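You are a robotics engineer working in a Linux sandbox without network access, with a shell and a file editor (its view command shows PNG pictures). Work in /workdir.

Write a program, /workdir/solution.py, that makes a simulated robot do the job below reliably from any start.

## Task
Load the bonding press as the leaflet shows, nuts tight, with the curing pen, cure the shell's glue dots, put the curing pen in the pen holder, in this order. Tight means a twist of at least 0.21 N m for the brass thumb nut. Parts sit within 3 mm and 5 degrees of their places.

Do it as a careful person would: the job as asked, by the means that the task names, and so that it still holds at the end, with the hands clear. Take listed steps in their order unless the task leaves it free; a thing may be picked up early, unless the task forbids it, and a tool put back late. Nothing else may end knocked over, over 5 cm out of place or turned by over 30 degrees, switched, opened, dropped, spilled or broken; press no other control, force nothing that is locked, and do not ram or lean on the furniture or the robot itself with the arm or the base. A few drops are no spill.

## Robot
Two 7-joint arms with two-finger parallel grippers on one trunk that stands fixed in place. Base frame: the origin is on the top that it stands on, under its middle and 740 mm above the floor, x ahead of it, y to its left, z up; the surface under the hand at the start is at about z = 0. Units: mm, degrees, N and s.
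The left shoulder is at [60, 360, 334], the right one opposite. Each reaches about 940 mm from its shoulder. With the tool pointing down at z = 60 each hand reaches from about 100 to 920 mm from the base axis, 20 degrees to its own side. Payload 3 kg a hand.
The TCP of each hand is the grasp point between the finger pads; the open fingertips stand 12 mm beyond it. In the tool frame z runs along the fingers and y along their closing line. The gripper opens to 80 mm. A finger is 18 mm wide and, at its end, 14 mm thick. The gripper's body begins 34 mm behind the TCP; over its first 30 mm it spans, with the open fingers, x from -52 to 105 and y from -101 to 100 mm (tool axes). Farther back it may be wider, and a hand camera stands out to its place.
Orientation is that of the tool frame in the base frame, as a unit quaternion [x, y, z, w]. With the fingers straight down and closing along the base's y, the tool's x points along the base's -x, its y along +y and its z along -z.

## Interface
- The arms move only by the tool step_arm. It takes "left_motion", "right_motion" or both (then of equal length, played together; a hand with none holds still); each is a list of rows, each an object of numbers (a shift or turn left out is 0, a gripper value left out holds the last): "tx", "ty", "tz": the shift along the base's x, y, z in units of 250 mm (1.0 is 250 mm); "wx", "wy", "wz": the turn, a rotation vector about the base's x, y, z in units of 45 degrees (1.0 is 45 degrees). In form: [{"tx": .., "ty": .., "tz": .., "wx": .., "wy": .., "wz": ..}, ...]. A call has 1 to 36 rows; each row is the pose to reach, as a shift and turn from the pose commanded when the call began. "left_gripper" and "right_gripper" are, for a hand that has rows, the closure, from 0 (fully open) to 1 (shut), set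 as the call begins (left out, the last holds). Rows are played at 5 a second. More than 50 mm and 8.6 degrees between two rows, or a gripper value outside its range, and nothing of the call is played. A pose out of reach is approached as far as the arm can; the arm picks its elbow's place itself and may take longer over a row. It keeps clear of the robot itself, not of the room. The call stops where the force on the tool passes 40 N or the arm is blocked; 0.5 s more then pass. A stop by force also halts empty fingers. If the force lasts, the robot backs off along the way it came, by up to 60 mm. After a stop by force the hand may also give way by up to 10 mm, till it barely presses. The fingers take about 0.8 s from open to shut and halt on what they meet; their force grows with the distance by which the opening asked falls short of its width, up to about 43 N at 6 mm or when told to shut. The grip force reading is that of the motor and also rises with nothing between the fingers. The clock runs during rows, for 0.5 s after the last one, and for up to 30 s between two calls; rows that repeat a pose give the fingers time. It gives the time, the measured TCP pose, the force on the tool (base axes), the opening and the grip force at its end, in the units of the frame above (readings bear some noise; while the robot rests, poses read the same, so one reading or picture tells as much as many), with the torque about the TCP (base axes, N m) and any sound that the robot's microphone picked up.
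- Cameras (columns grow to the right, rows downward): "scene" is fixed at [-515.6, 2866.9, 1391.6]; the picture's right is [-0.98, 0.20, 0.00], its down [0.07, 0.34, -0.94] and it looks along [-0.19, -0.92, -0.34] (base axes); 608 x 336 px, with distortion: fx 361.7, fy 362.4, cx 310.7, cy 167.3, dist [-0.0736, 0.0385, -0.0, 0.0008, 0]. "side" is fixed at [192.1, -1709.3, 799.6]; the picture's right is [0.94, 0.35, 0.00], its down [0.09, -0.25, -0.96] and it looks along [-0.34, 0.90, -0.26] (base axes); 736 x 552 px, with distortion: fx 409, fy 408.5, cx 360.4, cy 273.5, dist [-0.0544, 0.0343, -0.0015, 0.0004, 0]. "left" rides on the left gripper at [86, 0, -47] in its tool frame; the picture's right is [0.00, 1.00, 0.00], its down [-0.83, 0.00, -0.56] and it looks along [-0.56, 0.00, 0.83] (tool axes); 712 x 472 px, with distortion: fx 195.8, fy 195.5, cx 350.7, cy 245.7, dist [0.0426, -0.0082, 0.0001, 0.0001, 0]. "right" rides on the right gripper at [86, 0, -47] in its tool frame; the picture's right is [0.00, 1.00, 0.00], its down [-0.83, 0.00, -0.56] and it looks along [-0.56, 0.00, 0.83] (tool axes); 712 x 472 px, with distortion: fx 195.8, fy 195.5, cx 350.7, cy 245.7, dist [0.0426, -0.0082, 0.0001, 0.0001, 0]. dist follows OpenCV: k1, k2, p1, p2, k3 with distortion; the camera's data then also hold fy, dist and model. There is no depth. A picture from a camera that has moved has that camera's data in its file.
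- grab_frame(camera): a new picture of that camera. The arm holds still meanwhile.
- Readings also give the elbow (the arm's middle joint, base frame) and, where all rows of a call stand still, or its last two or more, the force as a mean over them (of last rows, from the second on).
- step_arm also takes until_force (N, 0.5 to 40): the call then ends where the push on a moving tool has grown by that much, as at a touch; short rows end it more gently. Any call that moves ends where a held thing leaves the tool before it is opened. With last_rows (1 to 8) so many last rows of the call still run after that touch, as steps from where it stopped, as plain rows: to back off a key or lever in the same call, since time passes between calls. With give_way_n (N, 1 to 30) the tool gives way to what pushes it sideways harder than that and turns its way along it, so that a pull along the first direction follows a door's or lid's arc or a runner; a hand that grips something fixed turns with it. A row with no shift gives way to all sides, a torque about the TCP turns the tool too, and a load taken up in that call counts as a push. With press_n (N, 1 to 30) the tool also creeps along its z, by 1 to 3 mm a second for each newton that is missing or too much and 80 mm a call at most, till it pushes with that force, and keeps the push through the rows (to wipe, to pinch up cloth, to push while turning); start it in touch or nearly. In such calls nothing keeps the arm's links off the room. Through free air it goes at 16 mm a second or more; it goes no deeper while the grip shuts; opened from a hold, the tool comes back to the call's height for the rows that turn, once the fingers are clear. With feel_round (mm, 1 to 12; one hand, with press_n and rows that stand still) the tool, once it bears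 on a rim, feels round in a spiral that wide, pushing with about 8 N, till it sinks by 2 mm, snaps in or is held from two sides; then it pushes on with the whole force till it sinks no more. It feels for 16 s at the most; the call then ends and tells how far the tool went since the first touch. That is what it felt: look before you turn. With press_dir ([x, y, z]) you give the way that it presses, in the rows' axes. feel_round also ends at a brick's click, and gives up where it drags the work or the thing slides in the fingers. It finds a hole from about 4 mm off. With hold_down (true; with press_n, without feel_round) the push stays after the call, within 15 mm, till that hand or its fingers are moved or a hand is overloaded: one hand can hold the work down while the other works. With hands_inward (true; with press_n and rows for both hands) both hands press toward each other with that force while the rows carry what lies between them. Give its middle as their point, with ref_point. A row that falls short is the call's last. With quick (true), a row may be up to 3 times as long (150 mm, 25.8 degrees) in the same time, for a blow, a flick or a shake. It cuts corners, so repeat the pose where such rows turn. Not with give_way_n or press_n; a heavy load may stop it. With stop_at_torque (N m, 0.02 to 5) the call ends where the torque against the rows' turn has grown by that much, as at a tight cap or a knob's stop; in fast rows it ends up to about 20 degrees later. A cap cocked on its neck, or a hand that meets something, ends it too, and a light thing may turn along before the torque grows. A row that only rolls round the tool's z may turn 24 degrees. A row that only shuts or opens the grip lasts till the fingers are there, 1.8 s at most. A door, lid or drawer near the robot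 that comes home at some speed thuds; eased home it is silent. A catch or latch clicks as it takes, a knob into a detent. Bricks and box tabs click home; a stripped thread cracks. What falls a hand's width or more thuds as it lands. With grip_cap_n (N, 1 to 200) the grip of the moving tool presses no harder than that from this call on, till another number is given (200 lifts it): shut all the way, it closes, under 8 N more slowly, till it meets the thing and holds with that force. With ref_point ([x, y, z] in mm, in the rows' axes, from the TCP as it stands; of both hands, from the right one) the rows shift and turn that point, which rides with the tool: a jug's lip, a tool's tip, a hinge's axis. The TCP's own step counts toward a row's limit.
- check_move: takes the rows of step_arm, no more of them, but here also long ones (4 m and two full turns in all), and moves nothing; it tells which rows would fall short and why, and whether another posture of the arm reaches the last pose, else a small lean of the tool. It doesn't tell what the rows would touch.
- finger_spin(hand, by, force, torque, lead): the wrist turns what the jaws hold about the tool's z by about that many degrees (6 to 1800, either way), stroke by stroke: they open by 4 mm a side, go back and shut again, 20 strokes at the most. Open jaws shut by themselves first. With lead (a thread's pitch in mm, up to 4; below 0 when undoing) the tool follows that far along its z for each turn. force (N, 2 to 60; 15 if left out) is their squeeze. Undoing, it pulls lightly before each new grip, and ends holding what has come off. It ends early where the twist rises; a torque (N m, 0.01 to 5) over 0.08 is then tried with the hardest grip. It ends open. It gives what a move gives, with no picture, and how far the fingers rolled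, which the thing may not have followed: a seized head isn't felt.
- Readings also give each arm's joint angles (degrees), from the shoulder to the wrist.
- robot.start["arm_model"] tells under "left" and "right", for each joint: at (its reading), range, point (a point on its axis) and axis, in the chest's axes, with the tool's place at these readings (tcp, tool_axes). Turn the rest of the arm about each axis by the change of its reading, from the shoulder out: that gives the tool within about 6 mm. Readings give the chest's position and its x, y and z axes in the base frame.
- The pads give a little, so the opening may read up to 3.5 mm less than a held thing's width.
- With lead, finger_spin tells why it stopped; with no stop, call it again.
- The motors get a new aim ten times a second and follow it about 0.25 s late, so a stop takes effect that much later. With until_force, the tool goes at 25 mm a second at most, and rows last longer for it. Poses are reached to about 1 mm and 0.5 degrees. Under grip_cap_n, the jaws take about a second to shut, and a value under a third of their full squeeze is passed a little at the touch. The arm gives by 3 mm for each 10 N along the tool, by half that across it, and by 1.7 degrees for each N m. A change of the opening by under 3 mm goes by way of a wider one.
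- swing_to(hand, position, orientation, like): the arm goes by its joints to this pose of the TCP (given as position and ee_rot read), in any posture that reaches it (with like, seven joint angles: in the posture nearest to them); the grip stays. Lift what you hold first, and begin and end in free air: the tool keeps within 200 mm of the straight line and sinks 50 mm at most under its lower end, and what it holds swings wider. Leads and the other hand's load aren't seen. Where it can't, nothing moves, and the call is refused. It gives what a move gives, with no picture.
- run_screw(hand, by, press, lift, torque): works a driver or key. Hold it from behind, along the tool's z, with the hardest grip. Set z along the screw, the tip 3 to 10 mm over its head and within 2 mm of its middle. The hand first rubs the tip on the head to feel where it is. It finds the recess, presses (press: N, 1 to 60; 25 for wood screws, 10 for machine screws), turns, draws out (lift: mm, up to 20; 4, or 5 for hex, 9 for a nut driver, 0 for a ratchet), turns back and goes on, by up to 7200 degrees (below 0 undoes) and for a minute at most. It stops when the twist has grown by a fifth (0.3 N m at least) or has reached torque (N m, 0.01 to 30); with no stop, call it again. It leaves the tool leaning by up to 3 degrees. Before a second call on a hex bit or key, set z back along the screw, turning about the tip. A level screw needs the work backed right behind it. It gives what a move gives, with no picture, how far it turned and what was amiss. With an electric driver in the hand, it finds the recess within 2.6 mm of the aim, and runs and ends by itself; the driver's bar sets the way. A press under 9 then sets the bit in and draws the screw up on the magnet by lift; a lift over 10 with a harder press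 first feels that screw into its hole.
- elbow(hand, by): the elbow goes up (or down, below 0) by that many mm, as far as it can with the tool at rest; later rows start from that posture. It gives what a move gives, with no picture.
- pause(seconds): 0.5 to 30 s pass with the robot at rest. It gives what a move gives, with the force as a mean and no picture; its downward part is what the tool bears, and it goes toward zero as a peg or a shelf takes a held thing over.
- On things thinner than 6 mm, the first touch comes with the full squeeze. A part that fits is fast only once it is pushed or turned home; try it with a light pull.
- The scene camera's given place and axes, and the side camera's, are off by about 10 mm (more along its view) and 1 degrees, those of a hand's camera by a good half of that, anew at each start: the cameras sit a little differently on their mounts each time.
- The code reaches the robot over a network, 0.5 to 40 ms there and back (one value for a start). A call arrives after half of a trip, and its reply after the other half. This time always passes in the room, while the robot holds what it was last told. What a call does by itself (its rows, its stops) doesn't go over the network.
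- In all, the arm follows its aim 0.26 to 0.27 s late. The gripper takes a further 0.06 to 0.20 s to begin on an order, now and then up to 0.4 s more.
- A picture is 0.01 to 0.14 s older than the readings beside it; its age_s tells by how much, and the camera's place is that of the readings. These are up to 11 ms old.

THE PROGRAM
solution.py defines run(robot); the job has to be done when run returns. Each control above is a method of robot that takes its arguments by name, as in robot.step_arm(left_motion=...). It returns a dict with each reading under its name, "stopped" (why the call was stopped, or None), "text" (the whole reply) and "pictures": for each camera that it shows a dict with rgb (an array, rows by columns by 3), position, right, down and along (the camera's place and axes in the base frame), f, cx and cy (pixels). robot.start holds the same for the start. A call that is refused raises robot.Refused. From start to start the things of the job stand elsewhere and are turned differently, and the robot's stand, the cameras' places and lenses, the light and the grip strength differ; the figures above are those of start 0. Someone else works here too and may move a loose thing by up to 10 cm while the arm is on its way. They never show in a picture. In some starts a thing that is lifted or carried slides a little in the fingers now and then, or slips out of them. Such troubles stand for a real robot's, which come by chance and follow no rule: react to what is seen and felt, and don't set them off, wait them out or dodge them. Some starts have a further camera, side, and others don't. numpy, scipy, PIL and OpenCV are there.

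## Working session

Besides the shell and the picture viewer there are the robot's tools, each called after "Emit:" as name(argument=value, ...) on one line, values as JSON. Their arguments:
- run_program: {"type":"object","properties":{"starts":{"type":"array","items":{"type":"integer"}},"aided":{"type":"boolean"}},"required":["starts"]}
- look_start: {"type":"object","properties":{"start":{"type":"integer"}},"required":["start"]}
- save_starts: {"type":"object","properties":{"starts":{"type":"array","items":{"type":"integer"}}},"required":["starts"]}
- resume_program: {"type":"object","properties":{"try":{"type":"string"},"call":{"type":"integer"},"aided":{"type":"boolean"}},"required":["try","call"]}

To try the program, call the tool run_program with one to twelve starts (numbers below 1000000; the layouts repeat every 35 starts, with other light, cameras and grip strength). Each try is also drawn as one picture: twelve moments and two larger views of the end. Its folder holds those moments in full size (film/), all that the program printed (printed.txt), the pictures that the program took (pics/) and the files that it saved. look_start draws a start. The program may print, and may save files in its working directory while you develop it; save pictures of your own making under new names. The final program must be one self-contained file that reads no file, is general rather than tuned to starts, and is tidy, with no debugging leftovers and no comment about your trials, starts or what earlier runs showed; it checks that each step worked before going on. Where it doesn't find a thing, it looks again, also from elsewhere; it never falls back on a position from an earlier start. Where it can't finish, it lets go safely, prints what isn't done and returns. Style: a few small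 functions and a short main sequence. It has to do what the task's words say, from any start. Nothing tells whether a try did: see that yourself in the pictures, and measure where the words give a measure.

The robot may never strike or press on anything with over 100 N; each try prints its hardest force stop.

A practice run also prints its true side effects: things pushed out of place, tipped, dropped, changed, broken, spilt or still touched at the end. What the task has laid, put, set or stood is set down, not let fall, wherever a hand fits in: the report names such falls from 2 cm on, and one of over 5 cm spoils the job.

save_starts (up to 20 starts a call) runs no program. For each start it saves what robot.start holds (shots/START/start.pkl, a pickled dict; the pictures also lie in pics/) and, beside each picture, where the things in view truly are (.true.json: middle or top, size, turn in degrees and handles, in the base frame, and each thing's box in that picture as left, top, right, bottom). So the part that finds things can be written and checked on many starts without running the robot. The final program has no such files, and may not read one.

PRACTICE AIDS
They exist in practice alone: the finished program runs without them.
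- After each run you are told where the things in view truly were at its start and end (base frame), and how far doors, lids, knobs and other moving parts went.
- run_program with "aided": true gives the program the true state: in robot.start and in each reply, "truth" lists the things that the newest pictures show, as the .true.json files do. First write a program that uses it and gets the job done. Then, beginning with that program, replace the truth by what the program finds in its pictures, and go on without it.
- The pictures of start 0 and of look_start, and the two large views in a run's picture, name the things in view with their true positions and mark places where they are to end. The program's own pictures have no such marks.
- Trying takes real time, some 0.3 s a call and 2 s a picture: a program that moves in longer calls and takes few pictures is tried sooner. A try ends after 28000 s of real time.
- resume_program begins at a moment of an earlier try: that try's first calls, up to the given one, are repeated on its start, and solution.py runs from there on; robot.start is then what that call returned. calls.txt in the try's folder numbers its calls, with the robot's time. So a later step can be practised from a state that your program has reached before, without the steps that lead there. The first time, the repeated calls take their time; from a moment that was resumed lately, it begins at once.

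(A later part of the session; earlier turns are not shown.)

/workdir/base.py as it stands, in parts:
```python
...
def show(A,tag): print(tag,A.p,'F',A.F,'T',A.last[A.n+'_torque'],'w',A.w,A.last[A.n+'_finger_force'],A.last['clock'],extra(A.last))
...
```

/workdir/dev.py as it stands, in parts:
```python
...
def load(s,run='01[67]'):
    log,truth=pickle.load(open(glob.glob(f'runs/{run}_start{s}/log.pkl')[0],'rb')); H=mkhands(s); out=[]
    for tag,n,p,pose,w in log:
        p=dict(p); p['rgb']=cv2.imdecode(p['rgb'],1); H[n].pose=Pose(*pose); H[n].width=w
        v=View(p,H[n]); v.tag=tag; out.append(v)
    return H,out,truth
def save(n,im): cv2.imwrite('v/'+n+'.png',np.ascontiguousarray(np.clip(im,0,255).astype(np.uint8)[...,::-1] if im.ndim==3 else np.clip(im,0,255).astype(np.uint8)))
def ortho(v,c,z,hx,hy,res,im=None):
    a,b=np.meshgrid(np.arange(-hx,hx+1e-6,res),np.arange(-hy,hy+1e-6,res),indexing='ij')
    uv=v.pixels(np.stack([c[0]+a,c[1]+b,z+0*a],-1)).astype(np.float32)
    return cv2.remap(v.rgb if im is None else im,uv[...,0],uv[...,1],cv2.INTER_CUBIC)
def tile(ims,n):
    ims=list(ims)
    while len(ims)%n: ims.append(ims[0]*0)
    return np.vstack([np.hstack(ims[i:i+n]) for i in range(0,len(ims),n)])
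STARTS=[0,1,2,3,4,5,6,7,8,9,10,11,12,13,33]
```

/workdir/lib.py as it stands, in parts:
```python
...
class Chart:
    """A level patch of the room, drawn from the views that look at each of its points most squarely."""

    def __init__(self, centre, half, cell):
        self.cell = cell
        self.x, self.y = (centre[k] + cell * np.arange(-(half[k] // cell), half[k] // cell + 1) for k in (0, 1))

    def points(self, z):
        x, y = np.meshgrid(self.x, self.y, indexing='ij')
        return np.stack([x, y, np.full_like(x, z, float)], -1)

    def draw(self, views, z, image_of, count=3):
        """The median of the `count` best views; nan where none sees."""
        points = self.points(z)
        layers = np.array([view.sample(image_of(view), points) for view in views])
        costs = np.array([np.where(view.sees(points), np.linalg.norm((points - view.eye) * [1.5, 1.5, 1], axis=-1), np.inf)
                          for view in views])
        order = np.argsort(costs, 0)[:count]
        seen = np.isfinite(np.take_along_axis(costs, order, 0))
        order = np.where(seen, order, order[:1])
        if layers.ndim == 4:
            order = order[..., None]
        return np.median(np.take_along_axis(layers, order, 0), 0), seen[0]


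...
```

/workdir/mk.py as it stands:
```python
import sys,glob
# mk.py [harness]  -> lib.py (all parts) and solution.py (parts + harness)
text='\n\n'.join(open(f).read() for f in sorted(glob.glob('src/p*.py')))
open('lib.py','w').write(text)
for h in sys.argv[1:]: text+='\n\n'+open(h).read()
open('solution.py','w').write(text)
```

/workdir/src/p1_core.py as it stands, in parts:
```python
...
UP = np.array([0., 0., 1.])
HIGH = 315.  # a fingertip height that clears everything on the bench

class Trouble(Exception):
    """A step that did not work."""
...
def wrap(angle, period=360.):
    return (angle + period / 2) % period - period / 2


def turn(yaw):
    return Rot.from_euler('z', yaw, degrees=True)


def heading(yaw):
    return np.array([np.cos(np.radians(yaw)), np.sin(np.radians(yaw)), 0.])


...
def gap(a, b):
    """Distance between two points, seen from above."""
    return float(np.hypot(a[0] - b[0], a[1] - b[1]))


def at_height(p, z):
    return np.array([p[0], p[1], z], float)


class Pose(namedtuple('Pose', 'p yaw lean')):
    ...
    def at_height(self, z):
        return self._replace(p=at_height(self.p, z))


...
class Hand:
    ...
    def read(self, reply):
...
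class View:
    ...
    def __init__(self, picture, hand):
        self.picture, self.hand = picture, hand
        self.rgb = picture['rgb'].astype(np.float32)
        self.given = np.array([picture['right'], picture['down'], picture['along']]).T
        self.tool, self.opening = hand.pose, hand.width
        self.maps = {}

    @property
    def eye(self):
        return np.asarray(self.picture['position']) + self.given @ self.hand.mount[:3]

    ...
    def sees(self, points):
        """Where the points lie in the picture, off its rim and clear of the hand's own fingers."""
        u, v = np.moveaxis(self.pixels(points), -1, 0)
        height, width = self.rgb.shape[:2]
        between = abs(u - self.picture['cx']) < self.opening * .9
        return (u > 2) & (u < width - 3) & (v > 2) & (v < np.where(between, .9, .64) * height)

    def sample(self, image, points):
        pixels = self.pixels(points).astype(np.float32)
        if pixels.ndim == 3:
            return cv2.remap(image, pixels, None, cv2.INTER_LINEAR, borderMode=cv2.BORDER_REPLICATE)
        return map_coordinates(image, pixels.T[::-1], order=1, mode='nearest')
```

View /workdir/v/a.png

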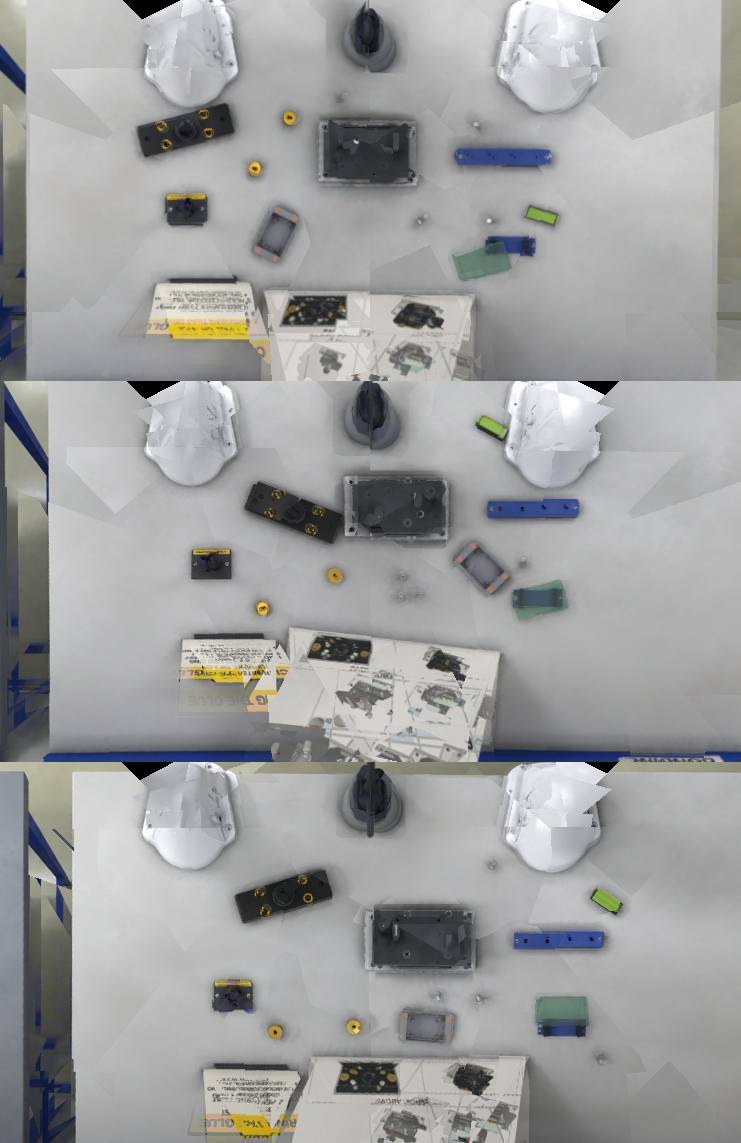

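```bash
cd /workdir; cat > src/p2_vision.py <<'E'
# ---------------------------------------------------------------- seeing

# A colour's range of hue and its usual strength, against the bench taken as white.
COLOURS = {'amber': (0, 40, .2), 'brass': (26, 60, .3), 'green': (62, 115, .3), 'teal': (115, 195, .09),
           'blue': (208, 240, .25), 'purple': (240, 290, .15)}


def channel(view, name):
    """How strongly each pixel shows a colour, about 1 for the real thing; 'light' and 'dark' give brightness."""
    if name not in view.maps:
        rgb = view.rgb / view.hand.white.astype(np.float32)
        if name in COLOURS:
            low, high, usual = COLOURS[name]
            rgb = cv2.GaussianBlur(rgb, (0, 0), .6)
            off = abs(wrap(cv2.cvtColor(rgb, cv2.COLOR_RGB2HSV)[..., 0] - (low + high) / 2))
            view.maps[name] = np.ptp(rgb, axis=2) / usual * np.clip(((high - low) / 2 - off) / 8 + .5, 0, 1)
        else:
            view.maps[name] = rgb.mean(2) * {'light': 2, 'dark': -2}[name]
    return view.maps[name]


def bench_colour(views):
    points = Chart((330, 0), (250, 600), 15).points(0)
    return np.median(np.concatenate([view.sample(view.rgb, points)[view.sees(points)] for view in views]), 0)


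# A model's edge: the channel is higher inside than outside. It shows where `facing` holds the cosine
# between its normal and the way to the camera.
Edge = namedtuple('Edge', 'points normals channel facing')
ALL, FAR, NEAR, SIDE = (-2, 2), (-2, 0), (0, 2), (-.14, .14)


def circles(places, radius, z, colour, facing=ALL, sign=1):
    normals = np.array([heading(a) for a in np.arange(0, 360, 7.5 if facing == SIDE else 15 if radius > 6.5 else 22.5)])
    points = np.concatenate([at_height(place, z) + radius * normals for place in places])
    return Edge(points, sign * np.tile(normals, (len(places), 1)), colour, facing)


def rectangle(length, width, z, colour, facing=ALL):
    points, normals = [], []
    for normal, along, out, span in [(s * np.eye(3)[k], np.eye(3)[1 - k], (length, width)[k], (width, length)[k])
                                     for k in (0, 1) for s in (1, -1)]:
        for shift in np.linspace(3 - span / 2, span / 2 - 3, int(span / 5) + 2):
            points.append(normal * out / 2 + along * shift + UP * z)
            normals.append(normal)
    return Edge(np.array(points), np.array(normals), colour, facing)


def corners(x, y):
    return [(a * x, b * y) for a, b in ((1, 1), (1, -1), (-1, -1), (-1, 1))]


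MIDDLE = [(0, 0)]
SHIFT = np.eye(6)[:2]
SLIDE = np.eye(6)[[0, 1, 5]]


def showing(view, edges, p, rot):
    """The parts of the edges that a view can show."""
    shown = []
    for edge in edges:
        points = p + rot.apply(edge.points)
        toward = rot.inv().apply(view.eye - points)[:, :2]
        cosine = (toward * edge.normals[:, :2]).sum(1) / (np.linalg.norm(toward, axis=1) + 1e-6)
        keep = (cosine >= edge.facing[0]) & (cosine < edge.facing[1]) & view.sees(points)
        if keep.sum() > 1:
            shown.append(edge._replace(points=edge.points[keep], normals=edge.normals[keep]))
    return shown


def contrast(view, edges, places, turns, reach):
    """For each trial pose, the mean step of the picture across the edges."""
    steps = []
    for edge in edges:
        probes = np.concatenate([edge.points - reach * edge.normals, edge.points + reach * edge.normals])
        values = view.sample(channel(view, edge.channel), places[:, None] + probes @ turns.transpose(0, 2, 1))
        inside, outside = np.split(values, 2, axis=1)
        steps.append(np.tanh(inside - outside))
    return np.concatenate(steps, 1).mean(1)


def fit(edges, p, rot, views, moves=SLIDE, step=2.):
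    """Moves a model, only in the ways listed (shift and turn, six numbers each), till its edges lie best
    on those of the pictures. Gives the place, the turn and the contrast."""
    shown = [(view, part) for view in views if (part := showing(view, edges, p, rot))]
    if not shown:
        return p, rot, 0.
    lever = max(np.linalg.norm(edge.points[:, :2], axis=1).max() for edge in edges)
    trials = np.array(list(product([0, 1, -1, 2, -2][:5 if len(moves) < 4 else 3], repeat=len(moves)))) @ moves
    for _ in range(30):
        places = p + step * trials[:, :3]
        turns = Rot.from_rotvec(step / max(lever, 25) * trials[:, 3:]) * rot
        scores = np.mean([contrast(view, part, places, turns.as_matrix(), max(step, np.linalg.norm(p - view.eye) / 220))
                          for view, part in shown], 0)
        best = scores.argmax()
        p, rot = places[best], turns[best]
        if best == 0 or len(moves) < 4 and abs(trials[best]).max() < 1.5:
            step /= 2
        if step < .1:
            break
    return p, rot, scores[best]


class Chart:
    """A level patch of the room, drawn from the views that look at each of its points most squarely."""

    def __init__(self, centre, half, cell):
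        self.cell = cell
        self.x, self.y = (centre[k] + cell * np.arange(-(half[k] // cell), half[k] // cell + 1) for k in (0, 1))
        self.sources = {}

    def points(self, z):
        x, y = np.meshgrid(self.x, self.y, indexing='ij')
        return np.stack([x, y, np.full_like(x, z, float)], -1)

    def draw(self, views, z, name, count=3):
        """The median of a channel over the best views at each point."""
        key = z, count, *map(id, views)
        if key not in self.sources:
            points = self.points(z)
            costs = np.array([np.where(view.sees(points), np.linalg.norm((points - view.eye) * [1.5, 1.5, 1], axis=-1), np.inf)
                              for view in views], np.float32)
            order = np.argsort(costs, 0)[:count]
            seen = np.isfinite(np.take_along_axis(costs, order, 0))
            self.sources[key] = [view.pixels(points).astype(np.float32) for view in views], np.where(seen, order, order[:1]), seen[0]
        pixels, order, seen = self.sources[key]
        layers = np.array([cv2.remap(channel(view, name), where, None, cv2.INTER_LINEAR) for view, where in zip(views, pixels)])
        return np.where(seen, np.median(np.take_along_axis(layers, order, 0), 0), {'light': 2, 'dark': -2}.get(name, 0)).astype(np.float32)

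    def kernel(self, edge, yaw, reach):
        radius = int((np.linalg.norm(edge.points[:, :2], axis=1).max() + reach) / self.cell) + 2
        kernel = np.zeros((2 * radius + 1,) * 2, np.float32)
        for shift in np.array([-1, -.5, .5, 1]) * reach:
            cells = np.round(turn(yaw).apply(edge.points + shift * edge.normals)[:, :2] / self.cell).astype(int) + radius
            np.add.at(kernel, tuple(cells.T), -np.sign(shift) / 2 / len(cells))
        return cv2.GaussianBlur(kernel, (0, 0), .6)

    def matches(self, views, edges, yaws, reach=4., count=6, apart=25):
        """The places and yaws at which the edges match best, as (score, place, yaw), the best first."""
        images = [self.draw(views, float(edge.points[0, 2]), edge.channel) for edge in edges]
        images = [np.minimum(image, 1) if edge.channel in COLOURS else image for image, edge in zip(images, edges)]
        scores = np.array([np.min([cv2.filter2D(image, -1, self.kernel(edge, yaw, reach)) for image, edge in zip(images, edges)], 0)
                           for yaw in yaws])
        best, points, found = scores.max(0), self.points(0), []
        for _ in range(count):
            cell = np.unravel_index(best.argmax(), best.shape)
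            found.append((float(best[cell]), points[cell], yaws[scores[:, cell[0], cell[1]].argmax()]))
            best[np.linalg.norm(points - points[cell], axis=-1) < apart] = -9
        return found


# ---------------------------------------------------------------- the press and the cameras' mounts

DECK = 64.  # the height of the press's deck
HOLES = corners(36, 36.5)  # in the press's frame, whose x runs from stud to stud
STUDS = [(78, 0), (-78, 0)]
RING = [circles(MIDDLE, 6.25, 0, 'light'), circles(MIDDLE, 4.25, 0, 'light', sign=-1)]


def find_press(views):
    """The rough middle and yaw of the press's dark deck."""
    score, p, yaw = Chart((330, 0), (330, 660), 4).matches(views, [rectangle(200, 120, DECK, 'dark')], np.arange(0, 180, 6), 16)[0]
    if score < .3:
        raise Trouble('the press is not in sight')
    return p, yaw


def ring_pixels(view, p, yaw):
    """The pixels at which a view shows the bright rings round the four pin holes, by the hole's number."""
    rings = circles(HOLES, 6.25, DECK, 'light')
    _, p, yaw = Chart(p, (110, 110), 1).matches([view], [rings], yaw + np.arange(-6, 7, 2), 1.5, 1)[0]
    found = {}
    for k, hole in enumerate(HOLES):
        place, _, score = fit(RING, p + turn(yaw).apply(at_height(hole, DECK)), turn(0), [view], SHIFT, 1.)
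        if score > .15 and view.sees(place):
            found[k] = view.pixels(place)
    return found if len(found) > 2 else {}


def calibrate(views, p, yaw):
    """Fits the cameras' mounts and the press's place to the rings, as seen in the views."""
    hands = list({view.hand: 0 for view in views})
    holes = np.array([at_height(hole, DECK) for hole in HOLES])

    def misses(x):
        for k, hand in enumerate(hands):
            hand.mount = x[3 + 6 * k:9 + 6 * k].copy()
        places = at_height(x, 0) + turn(x[2]).apply(holes)
        return np.concatenate([(view.pixels(places[list(rings)]) - list(rings.values())).ravel() for view, rings in seen]
                              + [hand.mount * np.repeat([.02, .2], 3) for hand in hands])

    x = np.concatenate([p[:2], [yaw]] + [hand.mount for hand in hands])
    for _ in range(2):
        seen = [(view, rings) for view in views if (rings := ring_pixels(view, at_height(x, 0), x[2]))]
        if any(sum(view.hand is hand for view, _ in seen) < 3 for hand in hands):
            raise Trouble("the press's pin holes are not in sight")
        for scale in (4, 1, .3):
            x = least_squares(misses, x, loss='cauchy', f_scale=scale).x
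    calibrate.info = np.median(abs(misses(x))), np.mean(abs(misses(x)) > 1), len(seen), len(views)
    return at_height(x, 0), x[2]
E
python mk.py; cat > /tmp/c.py <<'E'
from dev import *
out={}
for s in STARTS:
    H,V,T=load(s); S=[v for v in V if v.tag=='survey']
    for h in H.values(): h.white=bench_colour([v for v in S if v.hand is h])
    t=time.time(); p,yaw=find_press(S); t1=time.time()-t
    hold=np.array([t['top'] for t in T if t['name']=='pen holder'][0])+[-115,370,0]
    C=[v for v in V if v.tag=='cal']+[v for v in S if v.sees(at_height(p,64)) and gap(v.eye,p)<260]
    try: q,y2=calibrate(C,p,yaw)
    except Trouble as e: print(s,e); continue
    print(s,(p-hold)[:2],yaw,(q-hold)[:2],round(y2,2),np.array(calibrate.info),H['left'].mount,H['right'].mount,round(t1,1),round(time.time()-t,1))
    out[s]=(q,y2,{n:(h.mount,h.white) for n,h in H.items()})
pickle.dump(out,open('cal.pkl','wb'))
E
python - < /tmp/c.py
```

```text
0 [-5. -6.] 90 [-1.24 -0.32] 90.02 [ 0.05  0.   12.   13.  ] [ 1.59 -5.34  2.54 -0.45  0.06  0.25] [ 2.17  4.46  6.76 -0.43  0.33  0.29] 0.7 4.0
1 [-1. -2.] 90 [0.07 0.16] 89.92 [ 0.07  0.   13.   13.  ] [ 2.85  2.03 -3.53 -0.24 -0.14 -0.18] [ 1.96 -1.91  1.37 -0.4  -0.43  0.13] 0.8 4.4
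2 [ 3. -2.] 90 [-0.71 -0.16] 89.99 [ 0.08  0.   13.   13.  ] [ 3.18 -1.1   2.81 -0.19  0.08  0.06] [ 2.56 -3.04  2.4  -0.24 -0.11  0.62] 0.7 3.5
3 [3. 6.] 96 [ 0.24 -0.69] 90.06 [ 0.06  0.   13.   13.  ] [1.21 6.24 6.55 0.3  0.15 0.06] [  2.16 -10.2    0.89   0.07  -0.19   0.05] 0.8 4.7
4 [3. 2.] 90 [-0.37  0.42] 89.98 [ 0.07  0.   14.   14.  ] [ 0.01  1.7   2.3  -0.   -0.54 -0.39] [-5.94  0.57  6.   -0.28  0.39  0.4 ] 0.9 4.3
5 [-1. -2.] 90 [-0.68  0.32] 90.06 [ 0.05  0.   13.   13.  ] [ 2.51 -2.02  4.32 -0.17  0.06  0.93] [-5.09 -0.54 -1.29 -0.28  0.37  0.27] 0.8 4.5
6 the press's pin holes are not in sight
7 [-1.  2.] 90 [-0.36  0.14] 89.99 [ 0.06  0.   13.   13.  ] [ 0.7  -2.56  4.48  0.23  0.1   0.73] [-4.76 -3.95  5.39  0.03  0.1   0.25] 0.9 4.8
8 [3. 8.] 90 [0.41 0.46] 90.05 [ 0.07  0.   13.   13.  ] [-1.48  3.37 -5.96 -0.02 -0.38 -0.76] [ 4.66  4.42 -2.81 -0.32  0.1  -0.22] 0.8 5.5
9 the press's pin holes are not in sight
10 [-5.  2.] 90 [0.42 0.67] 90.0 [ 0.08  0.   13.   13.  ] [-5.16  6.88  6.53 -0.33 -0.24  0.31] [ 2.63  1.18 -3.92 -0.32  0.05  0.22] 1.0 5.6
11 [ 1. -4.] 90 [-0.54 -0.59] 89.96 [ 0.06  0.   14.   14.  ] [  4.69 -10.02  -7.17  -0.31  -0.52  -0.57] [-1.3   1.34 -3.87 -0.41 -0.1  -0.22] 0.8 5.7
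12 the press's pin holes are not in sight
13 [3. 2.] 90 [-0.38  0.12] 90.04 [ 0.05  0.   13.   13.  ] [-3.11 -1.81 -6.46 -0.   -0.26 -0.01] [0.29 0.29 0.83 0.04 0.38 0.54] 0.8 5.2
33 the press's pin holes are not in sight
```

```bash
cd /workdir; python - <<'E'
from dev import *
ims=[]
for s in (6,9,12,33):
    H,V,T=load(s); S=[v for v in V if v.tag=='survey']
    for h in H.values(): h.white=bench_colour([v for v in S if v.hand is h])
    p,yaw=find_press(S);hold=np.array([t['top'] for t in T if t['name']=='pen holder'][0])+[-115,370,0]
    C=[v for v in V if v.tag=='cal']+[v for v in S if v.sees(at_height(p,64)) and gap(v.eye,p)<260]
    print(s,p-hold,yaw,[(v.hand.name[0],v.tag[0],len(ring_pixels(v,p,yaw))) for v in C])
    ims.append(Chart((330,0),(330,660),4).draw(S,64,'light')*85)
save('a',tile(ims,2))
E
```

```text
6 [-1. -6. -6.] 96 [('l', 'c', 4), ('l', 'c', 4), ('l', 'c', 4), ('l', 'c', 4), ('r', 'c', 4), ('r', 'c', 0), ('r', 'c', 0), ('r', 'c', 0), ('l', 's', 4), ('l', 's', 4), ('l', 's', 4), ('r', 's', 0), ('r', 's', 0)]
9 [ 3.  6. -6.] 90 [('l', 'c', 0), ('l', 'c', 0), ('l', 'c', 0), ('l', 'c', 0), ('r', 'c', 4), ('r', 'c', 4), ('r', 'c', 4), ('r', 'c', 4), ('l', 's', 4), ('l', 's', 0), ('l', 's', 4), ('r', 's', 4), ('r', 's', 3)]
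12 [-3. -2. -6.] 90 [('l', 'c', 4), ('l', 'c', 0), ('l', 'c', 0), ('l', 'c', 0), ('r', 'c', 4), ('l', 's', 4), ('l', 's', 0), ('l', 's', 4), ('l', 's', 4), ('r', 's', 4)]
33 [-1.  2. -6.] 90 [('l', 'c', 4), ('l', 'c', 3), ('l', 'c', 0), ('l', 'c', 0), ('r', 'c', 0), ('r', 'c', 0), ('r', 'c', 3), ('r', 'c', 0), ('l', 's', 0), ('l', 's', 4), ('l', 's', 0), ('l', 's', 0)]
```

View /workdir/v/a.png

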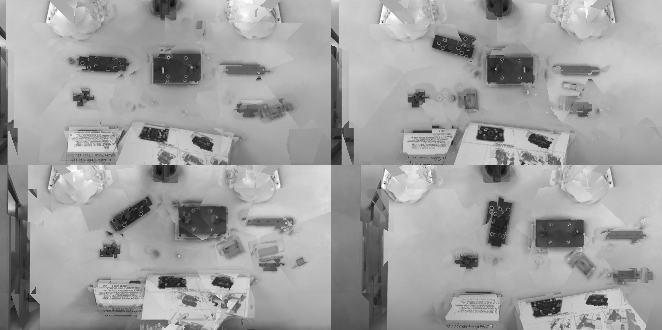

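```bash
cd /workdir; python - <<'E'
from dev import *
ims=[]
for s in (6,9,12,33):
    H,V,T=load(s); S=[v for v in V if v.tag=='survey']
    for h in H.values(): h.white=bench_colour([v for v in S if v.hand is h])
    p,yaw=find_press(S)
    C=[v for v in V if v.tag=='cal' and not ring_pixels(v,p,yaw)][:3]
    for view in C:
        sc,q,y=Chart(p, (110, 110), 1).matches([view], [circles(HOLES, 6.25, DECK, 'light')], yaw + np.arange(-6, 7, 2), 1.5, 1)[0]
        print(s,round(sc,3),q-p,y,np.array([fit(RING, q + turn(y).apply(at_height(hole, DECK)), turn(0), [view], SHIFT, 1.)[2] for hole in HOLES]))
        ims.append(ortho(view,p,64,70,100,.8)/view.hand.white*220)
save('a',tile(ims,4))
E
```

```text
6 0.313 [-2. -4.  0.] 94 [0.12 0.14 0.9  0.12]
6 0.404 [ 11. -68.   0.] 96 [0.13 0.96 0.01 0.  ]
6 0.34 [70. 19.  0.] 96 [0.15 0.   0.01 0.95]
9 0.337 [-1. 63.  0.] 96 [0.07 0.01 0.94 0.12]
9 0.393 [75. -9.  0.] 96 [0.97 0.01 0.01 0.16]
9 0.506 [78. -2.  0.] 96 [0.98 0.01 0.   0.16]
12 0.397 [ 2. 77.  0.] 94 [0.08 0.01 0.96 0.76]
12 0.48 [72. 77.  0.] 92 [0.02 0.06 0.01 0.97]
12 0.37 [  1. -74.   0.] 86 [0.12 0.92 0.01 0.08]
33 0.307 [73. 77.  0.] 92 [0.01 0.1  0.09 0.91]
33 0.308 [  3. -77.   0.] 94 [0.14 0.93 0.08 0.01]
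33 0.354 [36. 95.  0.] 92 [0.03 0.01 0.1  0.22]
```

View /workdir/v/a.png

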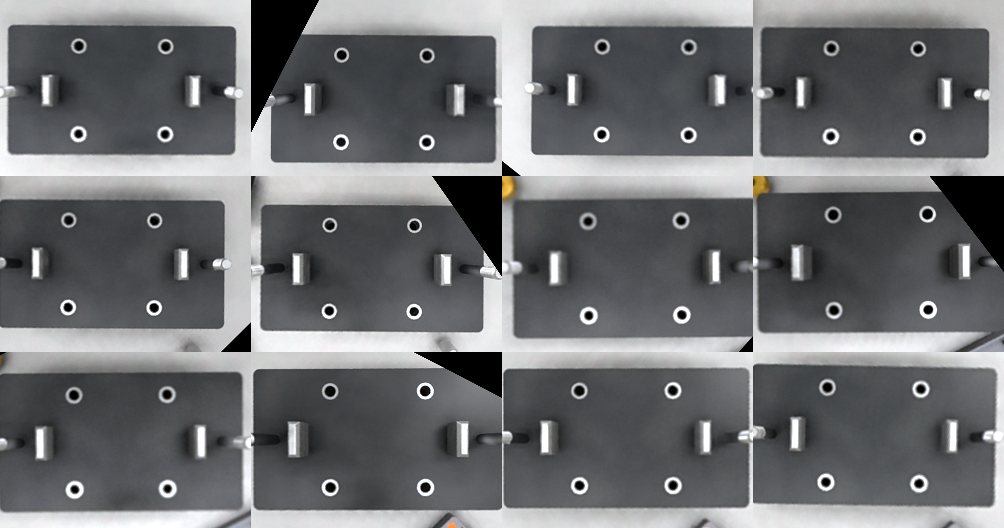

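```bash
cd /workdir; python - <<'E'
s=open('src/p2_vision.py').read()
a=s.index("    rings = circles(HOLES, 6.25"); b=s.index("def calibrate")
s=s[:a]+'''    found = {}
    for k, hole in enumerate(HOLES):
        place = p + turn(yaw).apply(at_height(hole, 0))
        place = Chart(place, (27, 27), 1).matches([view], RING, [0], 1.5, 1)[0][1]
        place, _, score = fit(RING, place, turn(0), [view], SHIFT, 1.)
        if score > .3 and view.sees(place + UP * DECK):
            found[k] = view.pixels(place + UP * DECK)
    return found if len(found) > 2 else {}


'''+s[b:]
s=s.replace("RING = [circles(MIDDLE, 6.25, 0, 'light'), circles(MIDDLE, 4.25, 0, 'light', sign=-1)]","RING = [circles(MIDDLE, 6.25, DECK, 'light'), circles(MIDDLE, 4.25, DECK, 'light', sign=-1)]")
open('src/p2_vision.py','w').write(s)
E
python mk.py; python - < /tmp/c.py
```

```text
0 [-5. -6.] 90 [-1.26 -0.36] 90.03 [ 0.07  0.   13.   13.  ] [ 1.65 -5.38  2.47 -0.46  0.03  0.24] [ 2.16  4.46  6.76 -0.43  0.33  0.28] 1.1 4.4
1 [-1. -2.] 90 [0.08 0.14] 89.93 [ 0.06  0.   13.   13.  ] [ 2.88  2.01 -3.53 -0.25 -0.14 -0.18] [ 1.88 -1.94  1.45 -0.4  -0.42  0.15] 0.8 3.6
2 [ 3. -2.] 90 [-0.71 -0.15] 90.0 [ 0.06  0.   13.   13.  ] [ 3.36 -1.09  2.87 -0.18  0.04  0.04] [ 2.5  -3.08  2.46 -0.25 -0.1   0.61] 1.7 5.6
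3 [3. 6.] 96 [ 0.24 -0.68] 90.06 [ 0.07  0.   13.   13.  ] [1.25 6.17 6.56 0.28 0.14 0.04] [  2.13 -10.12   0.84   0.08  -0.19   0.05] 1.3 4.3
4 [3. 2.] 90 [-0.36  0.41] 89.99 [ 0.07  0.   14.   14.  ] [-0.    1.79  2.26  0.01 -0.54 -0.39] [-5.91  0.69  6.07 -0.25  0.38  0.4 ] 0.9 4.3
5 [-1. -2.] 90 [-0.69  0.34] 90.08 [ 0.05  0.   13.   13.  ] [ 2.5  -1.96  4.42 -0.15  0.06  0.92] [-5.15 -0.59 -1.27 -0.29  0.38  0.27] 1.3 4.1
6 [-1. -6.] 96 [-0.41 -0.13] 90.02 [ 0.06  0.   13.   13.  ] [ 6.64 -0.4   0.83 -0.2   0.21 -0.43] [ 5.47 -1.35 -9.58 -0.26  0.74 -0.08] 1.0 4.0
7 [-1.  2.] 90 [-0.35  0.13] 90.01 [ 0.07  0.   13.   13.  ] [ 0.7  -2.63  4.43  0.21  0.09  0.75] [-4.76 -3.94  5.4   0.03  0.1   0.24] 1.1 3.3
8 [3. 8.] 90 [0.39 0.44] 90.06 [ 0.08  0.01 13.   13.  ] [-1.46  3.33 -5.89 -0.03 -0.38 -0.76] [ 4.63  4.61 -2.59 -0.26  0.1  -0.2 ] 0.8 4.0
9 [3. 6.] 90 [0.09 0.67] 90.0 [ 0.06  0.   13.   13.  ] [ -6.18   1.35 -10.05  -0.12  -0.01  -0.35] [ 0.28 -3.96 -2.76  0.2  -1.11 -0.08] 1.2 4.9
10 [-5.  2.] 90 [0.42 0.67] 89.99 [ 0.08  0.   13.   13.  ] [-5.09  6.85  6.5  -0.33 -0.26  0.33] [ 2.67  1.23 -3.94 -0.32  0.05  0.21] 1.0 3.6
11 [ 1. -4.] 90 [-0.56 -0.61] 89.99 [ 0.07  0.   14.   14.  ] [  4.62 -10.06  -7.21  -0.31  -0.51  -0.57] [-1.31  1.28 -3.88 -0.42 -0.1  -0.22] 0.8 3.3
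12 the press's pin holes are not in sight
13 [3. 2.] 90 [-0.41  0.11] 90.05 [ 0.06  0.   13.   13.  ] [-3.1  -1.77 -6.48  0.   -0.27 -0.03] [0.31 0.35 0.84 0.05 0.39 0.52] 0.8 3.4
33 [-1.  2.] 90 [-0.33  0.64] 89.98 [ 0.08  0.   11.   12.  ] [-1.07 -2.17  8.18 -0.24 -0.23  0.09] [-3.44 -2.59  9.8  -0.52  0.47 -0.83] 1.0 3.7
```

```bash
cd /workdir; python - <<'E'
from dev import *
cal=pickle.load(open('cal.pkl','rb'))
for s in (0,1,2,3,5,10):
    H,V,T=load(s)
    hold=np.array([t['top'] for t in T if t['name']=='pen holder'][0])+[-115,370,0]
    for n in H:
        W=[v for v in V if v.hand.name==n]
        # solve base offset b and tool offset c
        A=np.vstack([np.hstack([np.eye(3),v.given]) for v in W]); y=np.concatenate([v.picture['position']-v.tool.p for v in W])
        x=np.linalg.lstsq(A,y,rcond=None)[0]; print(s,n,x,np.std(A@x-y).round(2),(cal[s][0]-hold)[:2])
E
```

```text
0 left [ -0.89  -0.28  -0.64  -0.05 -44.35 -87.36] 0.15 [-1.26 -0.36]
0 right [ -0.77  -0.3    0.17  -0.04 -44.62 -86.7 ] 0.15 [-1.26 -0.36]
1 left [ -0.04  -0.36  -0.82   0.   -44.21 -87.76] 0.16 [0.08 0.14]
1 right [ -0.05  -0.23  -0.66  -0.1  -44.13 -87.9 ] 0.14 [0.08 0.14]
2 left [ -0.65  -0.29  -0.62  -0.07 -44.37 -87.47] 0.14 [-0.71 -0.15]
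2 right [ -0.53  -0.34  -0.13   0.1  -44.37 -87.19] 0.14 [-0.71 -0.15]
3 left [  0.04  -0.59  -0.64  -0.01 -44.25 -87.62] 0.15 [ 0.24 -0.68]
3 right [  0.25  -0.59  -0.02   0.05 -44.4  -87.09] 0.14 [ 0.24 -0.68]
5 left [ -0.56   0.55  -0.96   0.01 -44.19 -87.65] 0.15 [-0.69  0.34]
5 right [ -0.56   0.38   0.19   0.17 -44.52 -86.7 ] 0.14 [-0.69  0.34]
10 left [  0.42   0.51   0.03  -0.05 -44.54 -86.92] 0.15 [0.42 0.67]
10 right [  0.27   0.45   0.17   0.01 -44.36 -86.9 ] 0.17 [0.42 0.67]
```

```bash
cd /workdir; python - <<'E'
s=open('src/p1_core.py').read()
s=s.replace("return np.asarray(self.picture['position']) + self.given @ self.hand.mount[:3]","return self.lens + self.given @ self.hand.mount[:3]")
s=s.replace("        self.tool, self.opening = hand.pose, hand.width\n","        self.tool, self.opening = hand.pose, hand.width\n        self.lens = hand.p + hand.rot.apply(CAMERA)\n")
s=s.replace("HIGH = 315.","CAMERA = np.array([86., 0., -47.])  # a hand camera's place in its tool frame\nHIGH = 315.")
open('src/p1_core.py','w').write(s)
s=open('dev.py').read()
s=s.replace("H[n].width=w\n","H[n].width=w; H[n].p=H[n].pose.p\n        H[n].rot=Rot.from_matrix(np.array([p['right'],p['down'],p['along']]).T@np.array([[0,1,0],[-.8277,0,-.5611],[-.5611,0,.8277]]))\n")
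s+='''
def loadc(s):
    H,V,T=load(s); q,y,c=pickle.load(open('cal.pkl','rb'))[s]
    for n in H: H[n].mount,H[n].white=c[n]
    return H,V,T,(q,y)
def tof(T,v): 
    ts=[t for t in T if t['name']==v.tag]; return min(ts,key=lambda t:gap(t['centre'],v.tool.p))
STARTS.remove(12)
'''
open('dev.py','w').write(s)
E
python mk.py; python - < /tmp/c.py | cut -c1-75; python - <<'E'
from dev import *
rows={}
for s in (0,6,9,11,8,4):
    H,V,T,P=loadc(s); done=set()
    for v in V:
        if v.tag in('survey','cal','locating pin') or v.tag in done: continue
        done.add(v.tag); t=tof(T,v)
        rows.setdefault(v.tag,[]).append(ortho(v,t['centre'],min(t['foot_top_z'][1],18),60,66,.6)/v.hand.white*185)
save('a',np.vstack([tile((r+r)[:6],6) for r in rows.values()]))
E
```

```text
0 [-1. -6.] 90 [-0.33 -0.03] 90.03 [ 0.09  0.   13.   13.  ] [ 1.18 -4.98  
1 [-1. -2.] 90 [0.11 0.47] 89.94 [ 0.07  0.   13.   13.  ] [ 3.01  2.16 -3.
2 [ 3. -2.] 90 [-0.09  0.15] 90.03 [ 0.05  0.   13.   13.  ] [ 3.11 -0.61  
3 [3. 6.] 96 [ 0.19 -0.1 ] 90.05 [ 0.08  0.   13.   13.  ] [0.79 6.24 6.35 
4 [3. 2.] 90 [-0.05  0.02] 90.01 [ 0.08  0.   14.   14.  ] [ 0.06  1.89  2.
5 [-1. -2.] 90 [-0.25 -0.09] 90.02 [ 0.07  0.   13.   13.  ] [ 2.28 -1.77  
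6 [-1. -6.] 96 [ 0.01 -0.09] 90.01 [ 0.08  0.   13.   13.  ] [ 6.65  0.25  
7 [-1.  2.] 90 [ 0.08 -0.13] 90.03 [ 0.06  0.   13.   13.  ] [ 0.65 -2.48  
8 [-1.  8.] 90 [-0.03  0.1 ] 90.05 [ 0.07  0.   13.   13.  ] [-1.56  3.58 -
9 [3. 6.] 90 [ 0.05 -0.17] 90.0 [ 0.05  0.   13.   13.  ] [-5.85  1.58 -9.6
10 [-5.  2.] 90 [0.09 0.25] 90.0 [ 0.06  0.   13.   13.  ] [-5.13  7.05  6.
11 [ 1. -4.] 90 [ 0.08 -0.09] 90.04 [ 0.07  0.   14.   14.  ] [  4.38 -10.0
13 [3. 2.] 90 [0.09 0.22] 90.05 [ 0.08  0.   13.   13.  ] [-3.3  -1.72 -6.4
33 [-1.  2.] 90 [0.06 0.18] 89.94 [ 0.05  0.   11.   12.  ] [-0.78 -1.44  8
```

View /workdir/v/a.png

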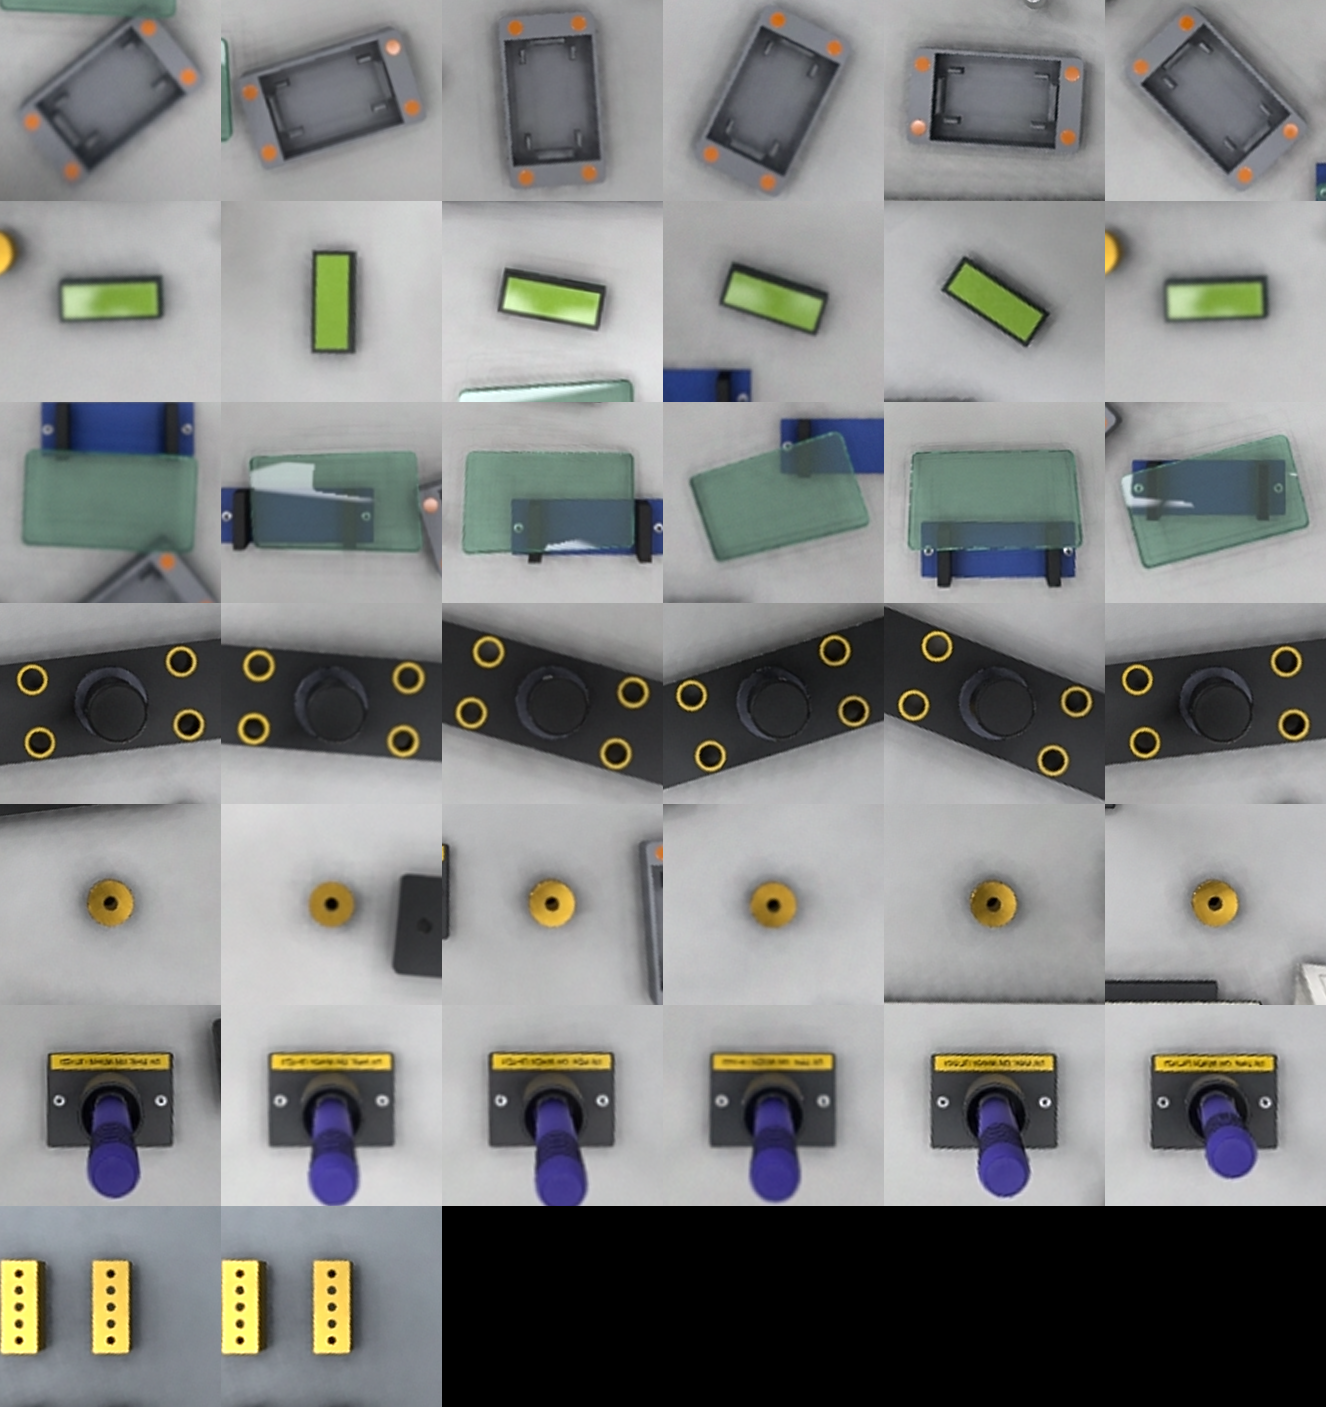

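```bash
cd /workdir; python - <<'E'
from dev import *
H,V,T,P=loadc(8); S=[v for v in V if v.tag=='survey']
def plane(v,o,u,w,ur,wr,res,st=20):
    a,b=np.meshgrid(np.arange(wr[1],wr[0],-res),np.arange(ur[0],ur[1],res),indexing='ij')
    pts=np.array(o,float)+b[...,None]*u+a[...,None]*w
    im=np.clip(v.sample(v.rgb,pts)/v.hand.white*170,0,255).astype(np.uint8).copy()
    for x in range(ur[0]//st*st,ur[1],st):
        for y in range(wr[0]//st*st,wr[1],st):
            cv2.drawMarker(im,(int((x-ur[0])/res),int((wr[1]-y)/res)),(255,0,0) if x%100==0 or y%100==0 else (0,200,255),cv2.MARKER_CROSS,3,1)
    return im
X,Y,Z=np.eye(3)
lf=[t for t in T if t['name']=='leaflet'][0]; print(lf)
w=np.array([193,0,265.]); w/=np.linalg.norm(w)
a=[plane(S[k],(610-96.5,97,0),-Y,w,(-240,460),(-30,340),1.25) for k in (1,8)]
print([v.eye for v in S])
b=[plane(S[9],(390,-270,0),-Y,Z,(-140,140),(-10,150),1),plane(S[7],(390,-270,0),X,Z,(-60,220),(-10,150),1),plane(S[8],(0,0,0),Y,Z,(-280,280),(-10,310),2),plane(S[7],(60,360,0),X,Z,(-280,280),(-10,310),2)]
ch=Chart((280,100),(330,560),1)
top=ch.draw(S,3,'light')*85; top=np.dstack([top]*3).clip(0,255).astype(np.uint8).copy()
for x in range(-40,610,20):
    for y in range(-460,660,20): cv2.drawMarker(top,(y+460,x+50),(255,0,0) if x%100==0 or y%100==0 else (0,200,255),cv2.MARKER_CROSS,3,1)
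save('a',np.vstack([np.hstack(a),np.hstack(b),top[:,:1120]]))
for z0 in (6,20):
    p,r,sc=fit([rectangle(190,32,0,'blue',FAR)],np.array([275,378,z0]),turn(90),[S[k] for k in (0,1,2,3,4,5,6)],np.eye(6)[[0,1,2]]); print(p,sc)
E
```

```text
{'name': 'leaflet', 'centre': [610.0, 97.0, 133.0], 'size': [420.0, 193.0, 265.0], 'yaw': -90.0, 'tilt': 0, 'foot_top_z': [0.0, 265.0]}
[array([ 99.86, 125.89, 396.01]), array([380.45,  42.25, 387.86]), array([262.12, 182.81, 395.53]), array([462.39, 277.19, 387.83]), array([323.61, 357.6 , 396.11]), array([444.77, 497.95, 385.45]), array([251.72, 547.16, 397.8 ]), array([  98.97, -124.76,  385.41]), array([381.48, -33.71, 391.6 ]), array([ 259.96, -184.85,  393.06]), array([ 463.23, -271.27,  387.55]), array([ 328.12, -354.97,  391.92]), array([ 449.73, -496.2 ,  386.71]), array([ 253.26, -548.51,  390.39])]
[274.5  374.38  13.  ] 0.75884324
[274.5  374.62  13.25] 0.7876677
```

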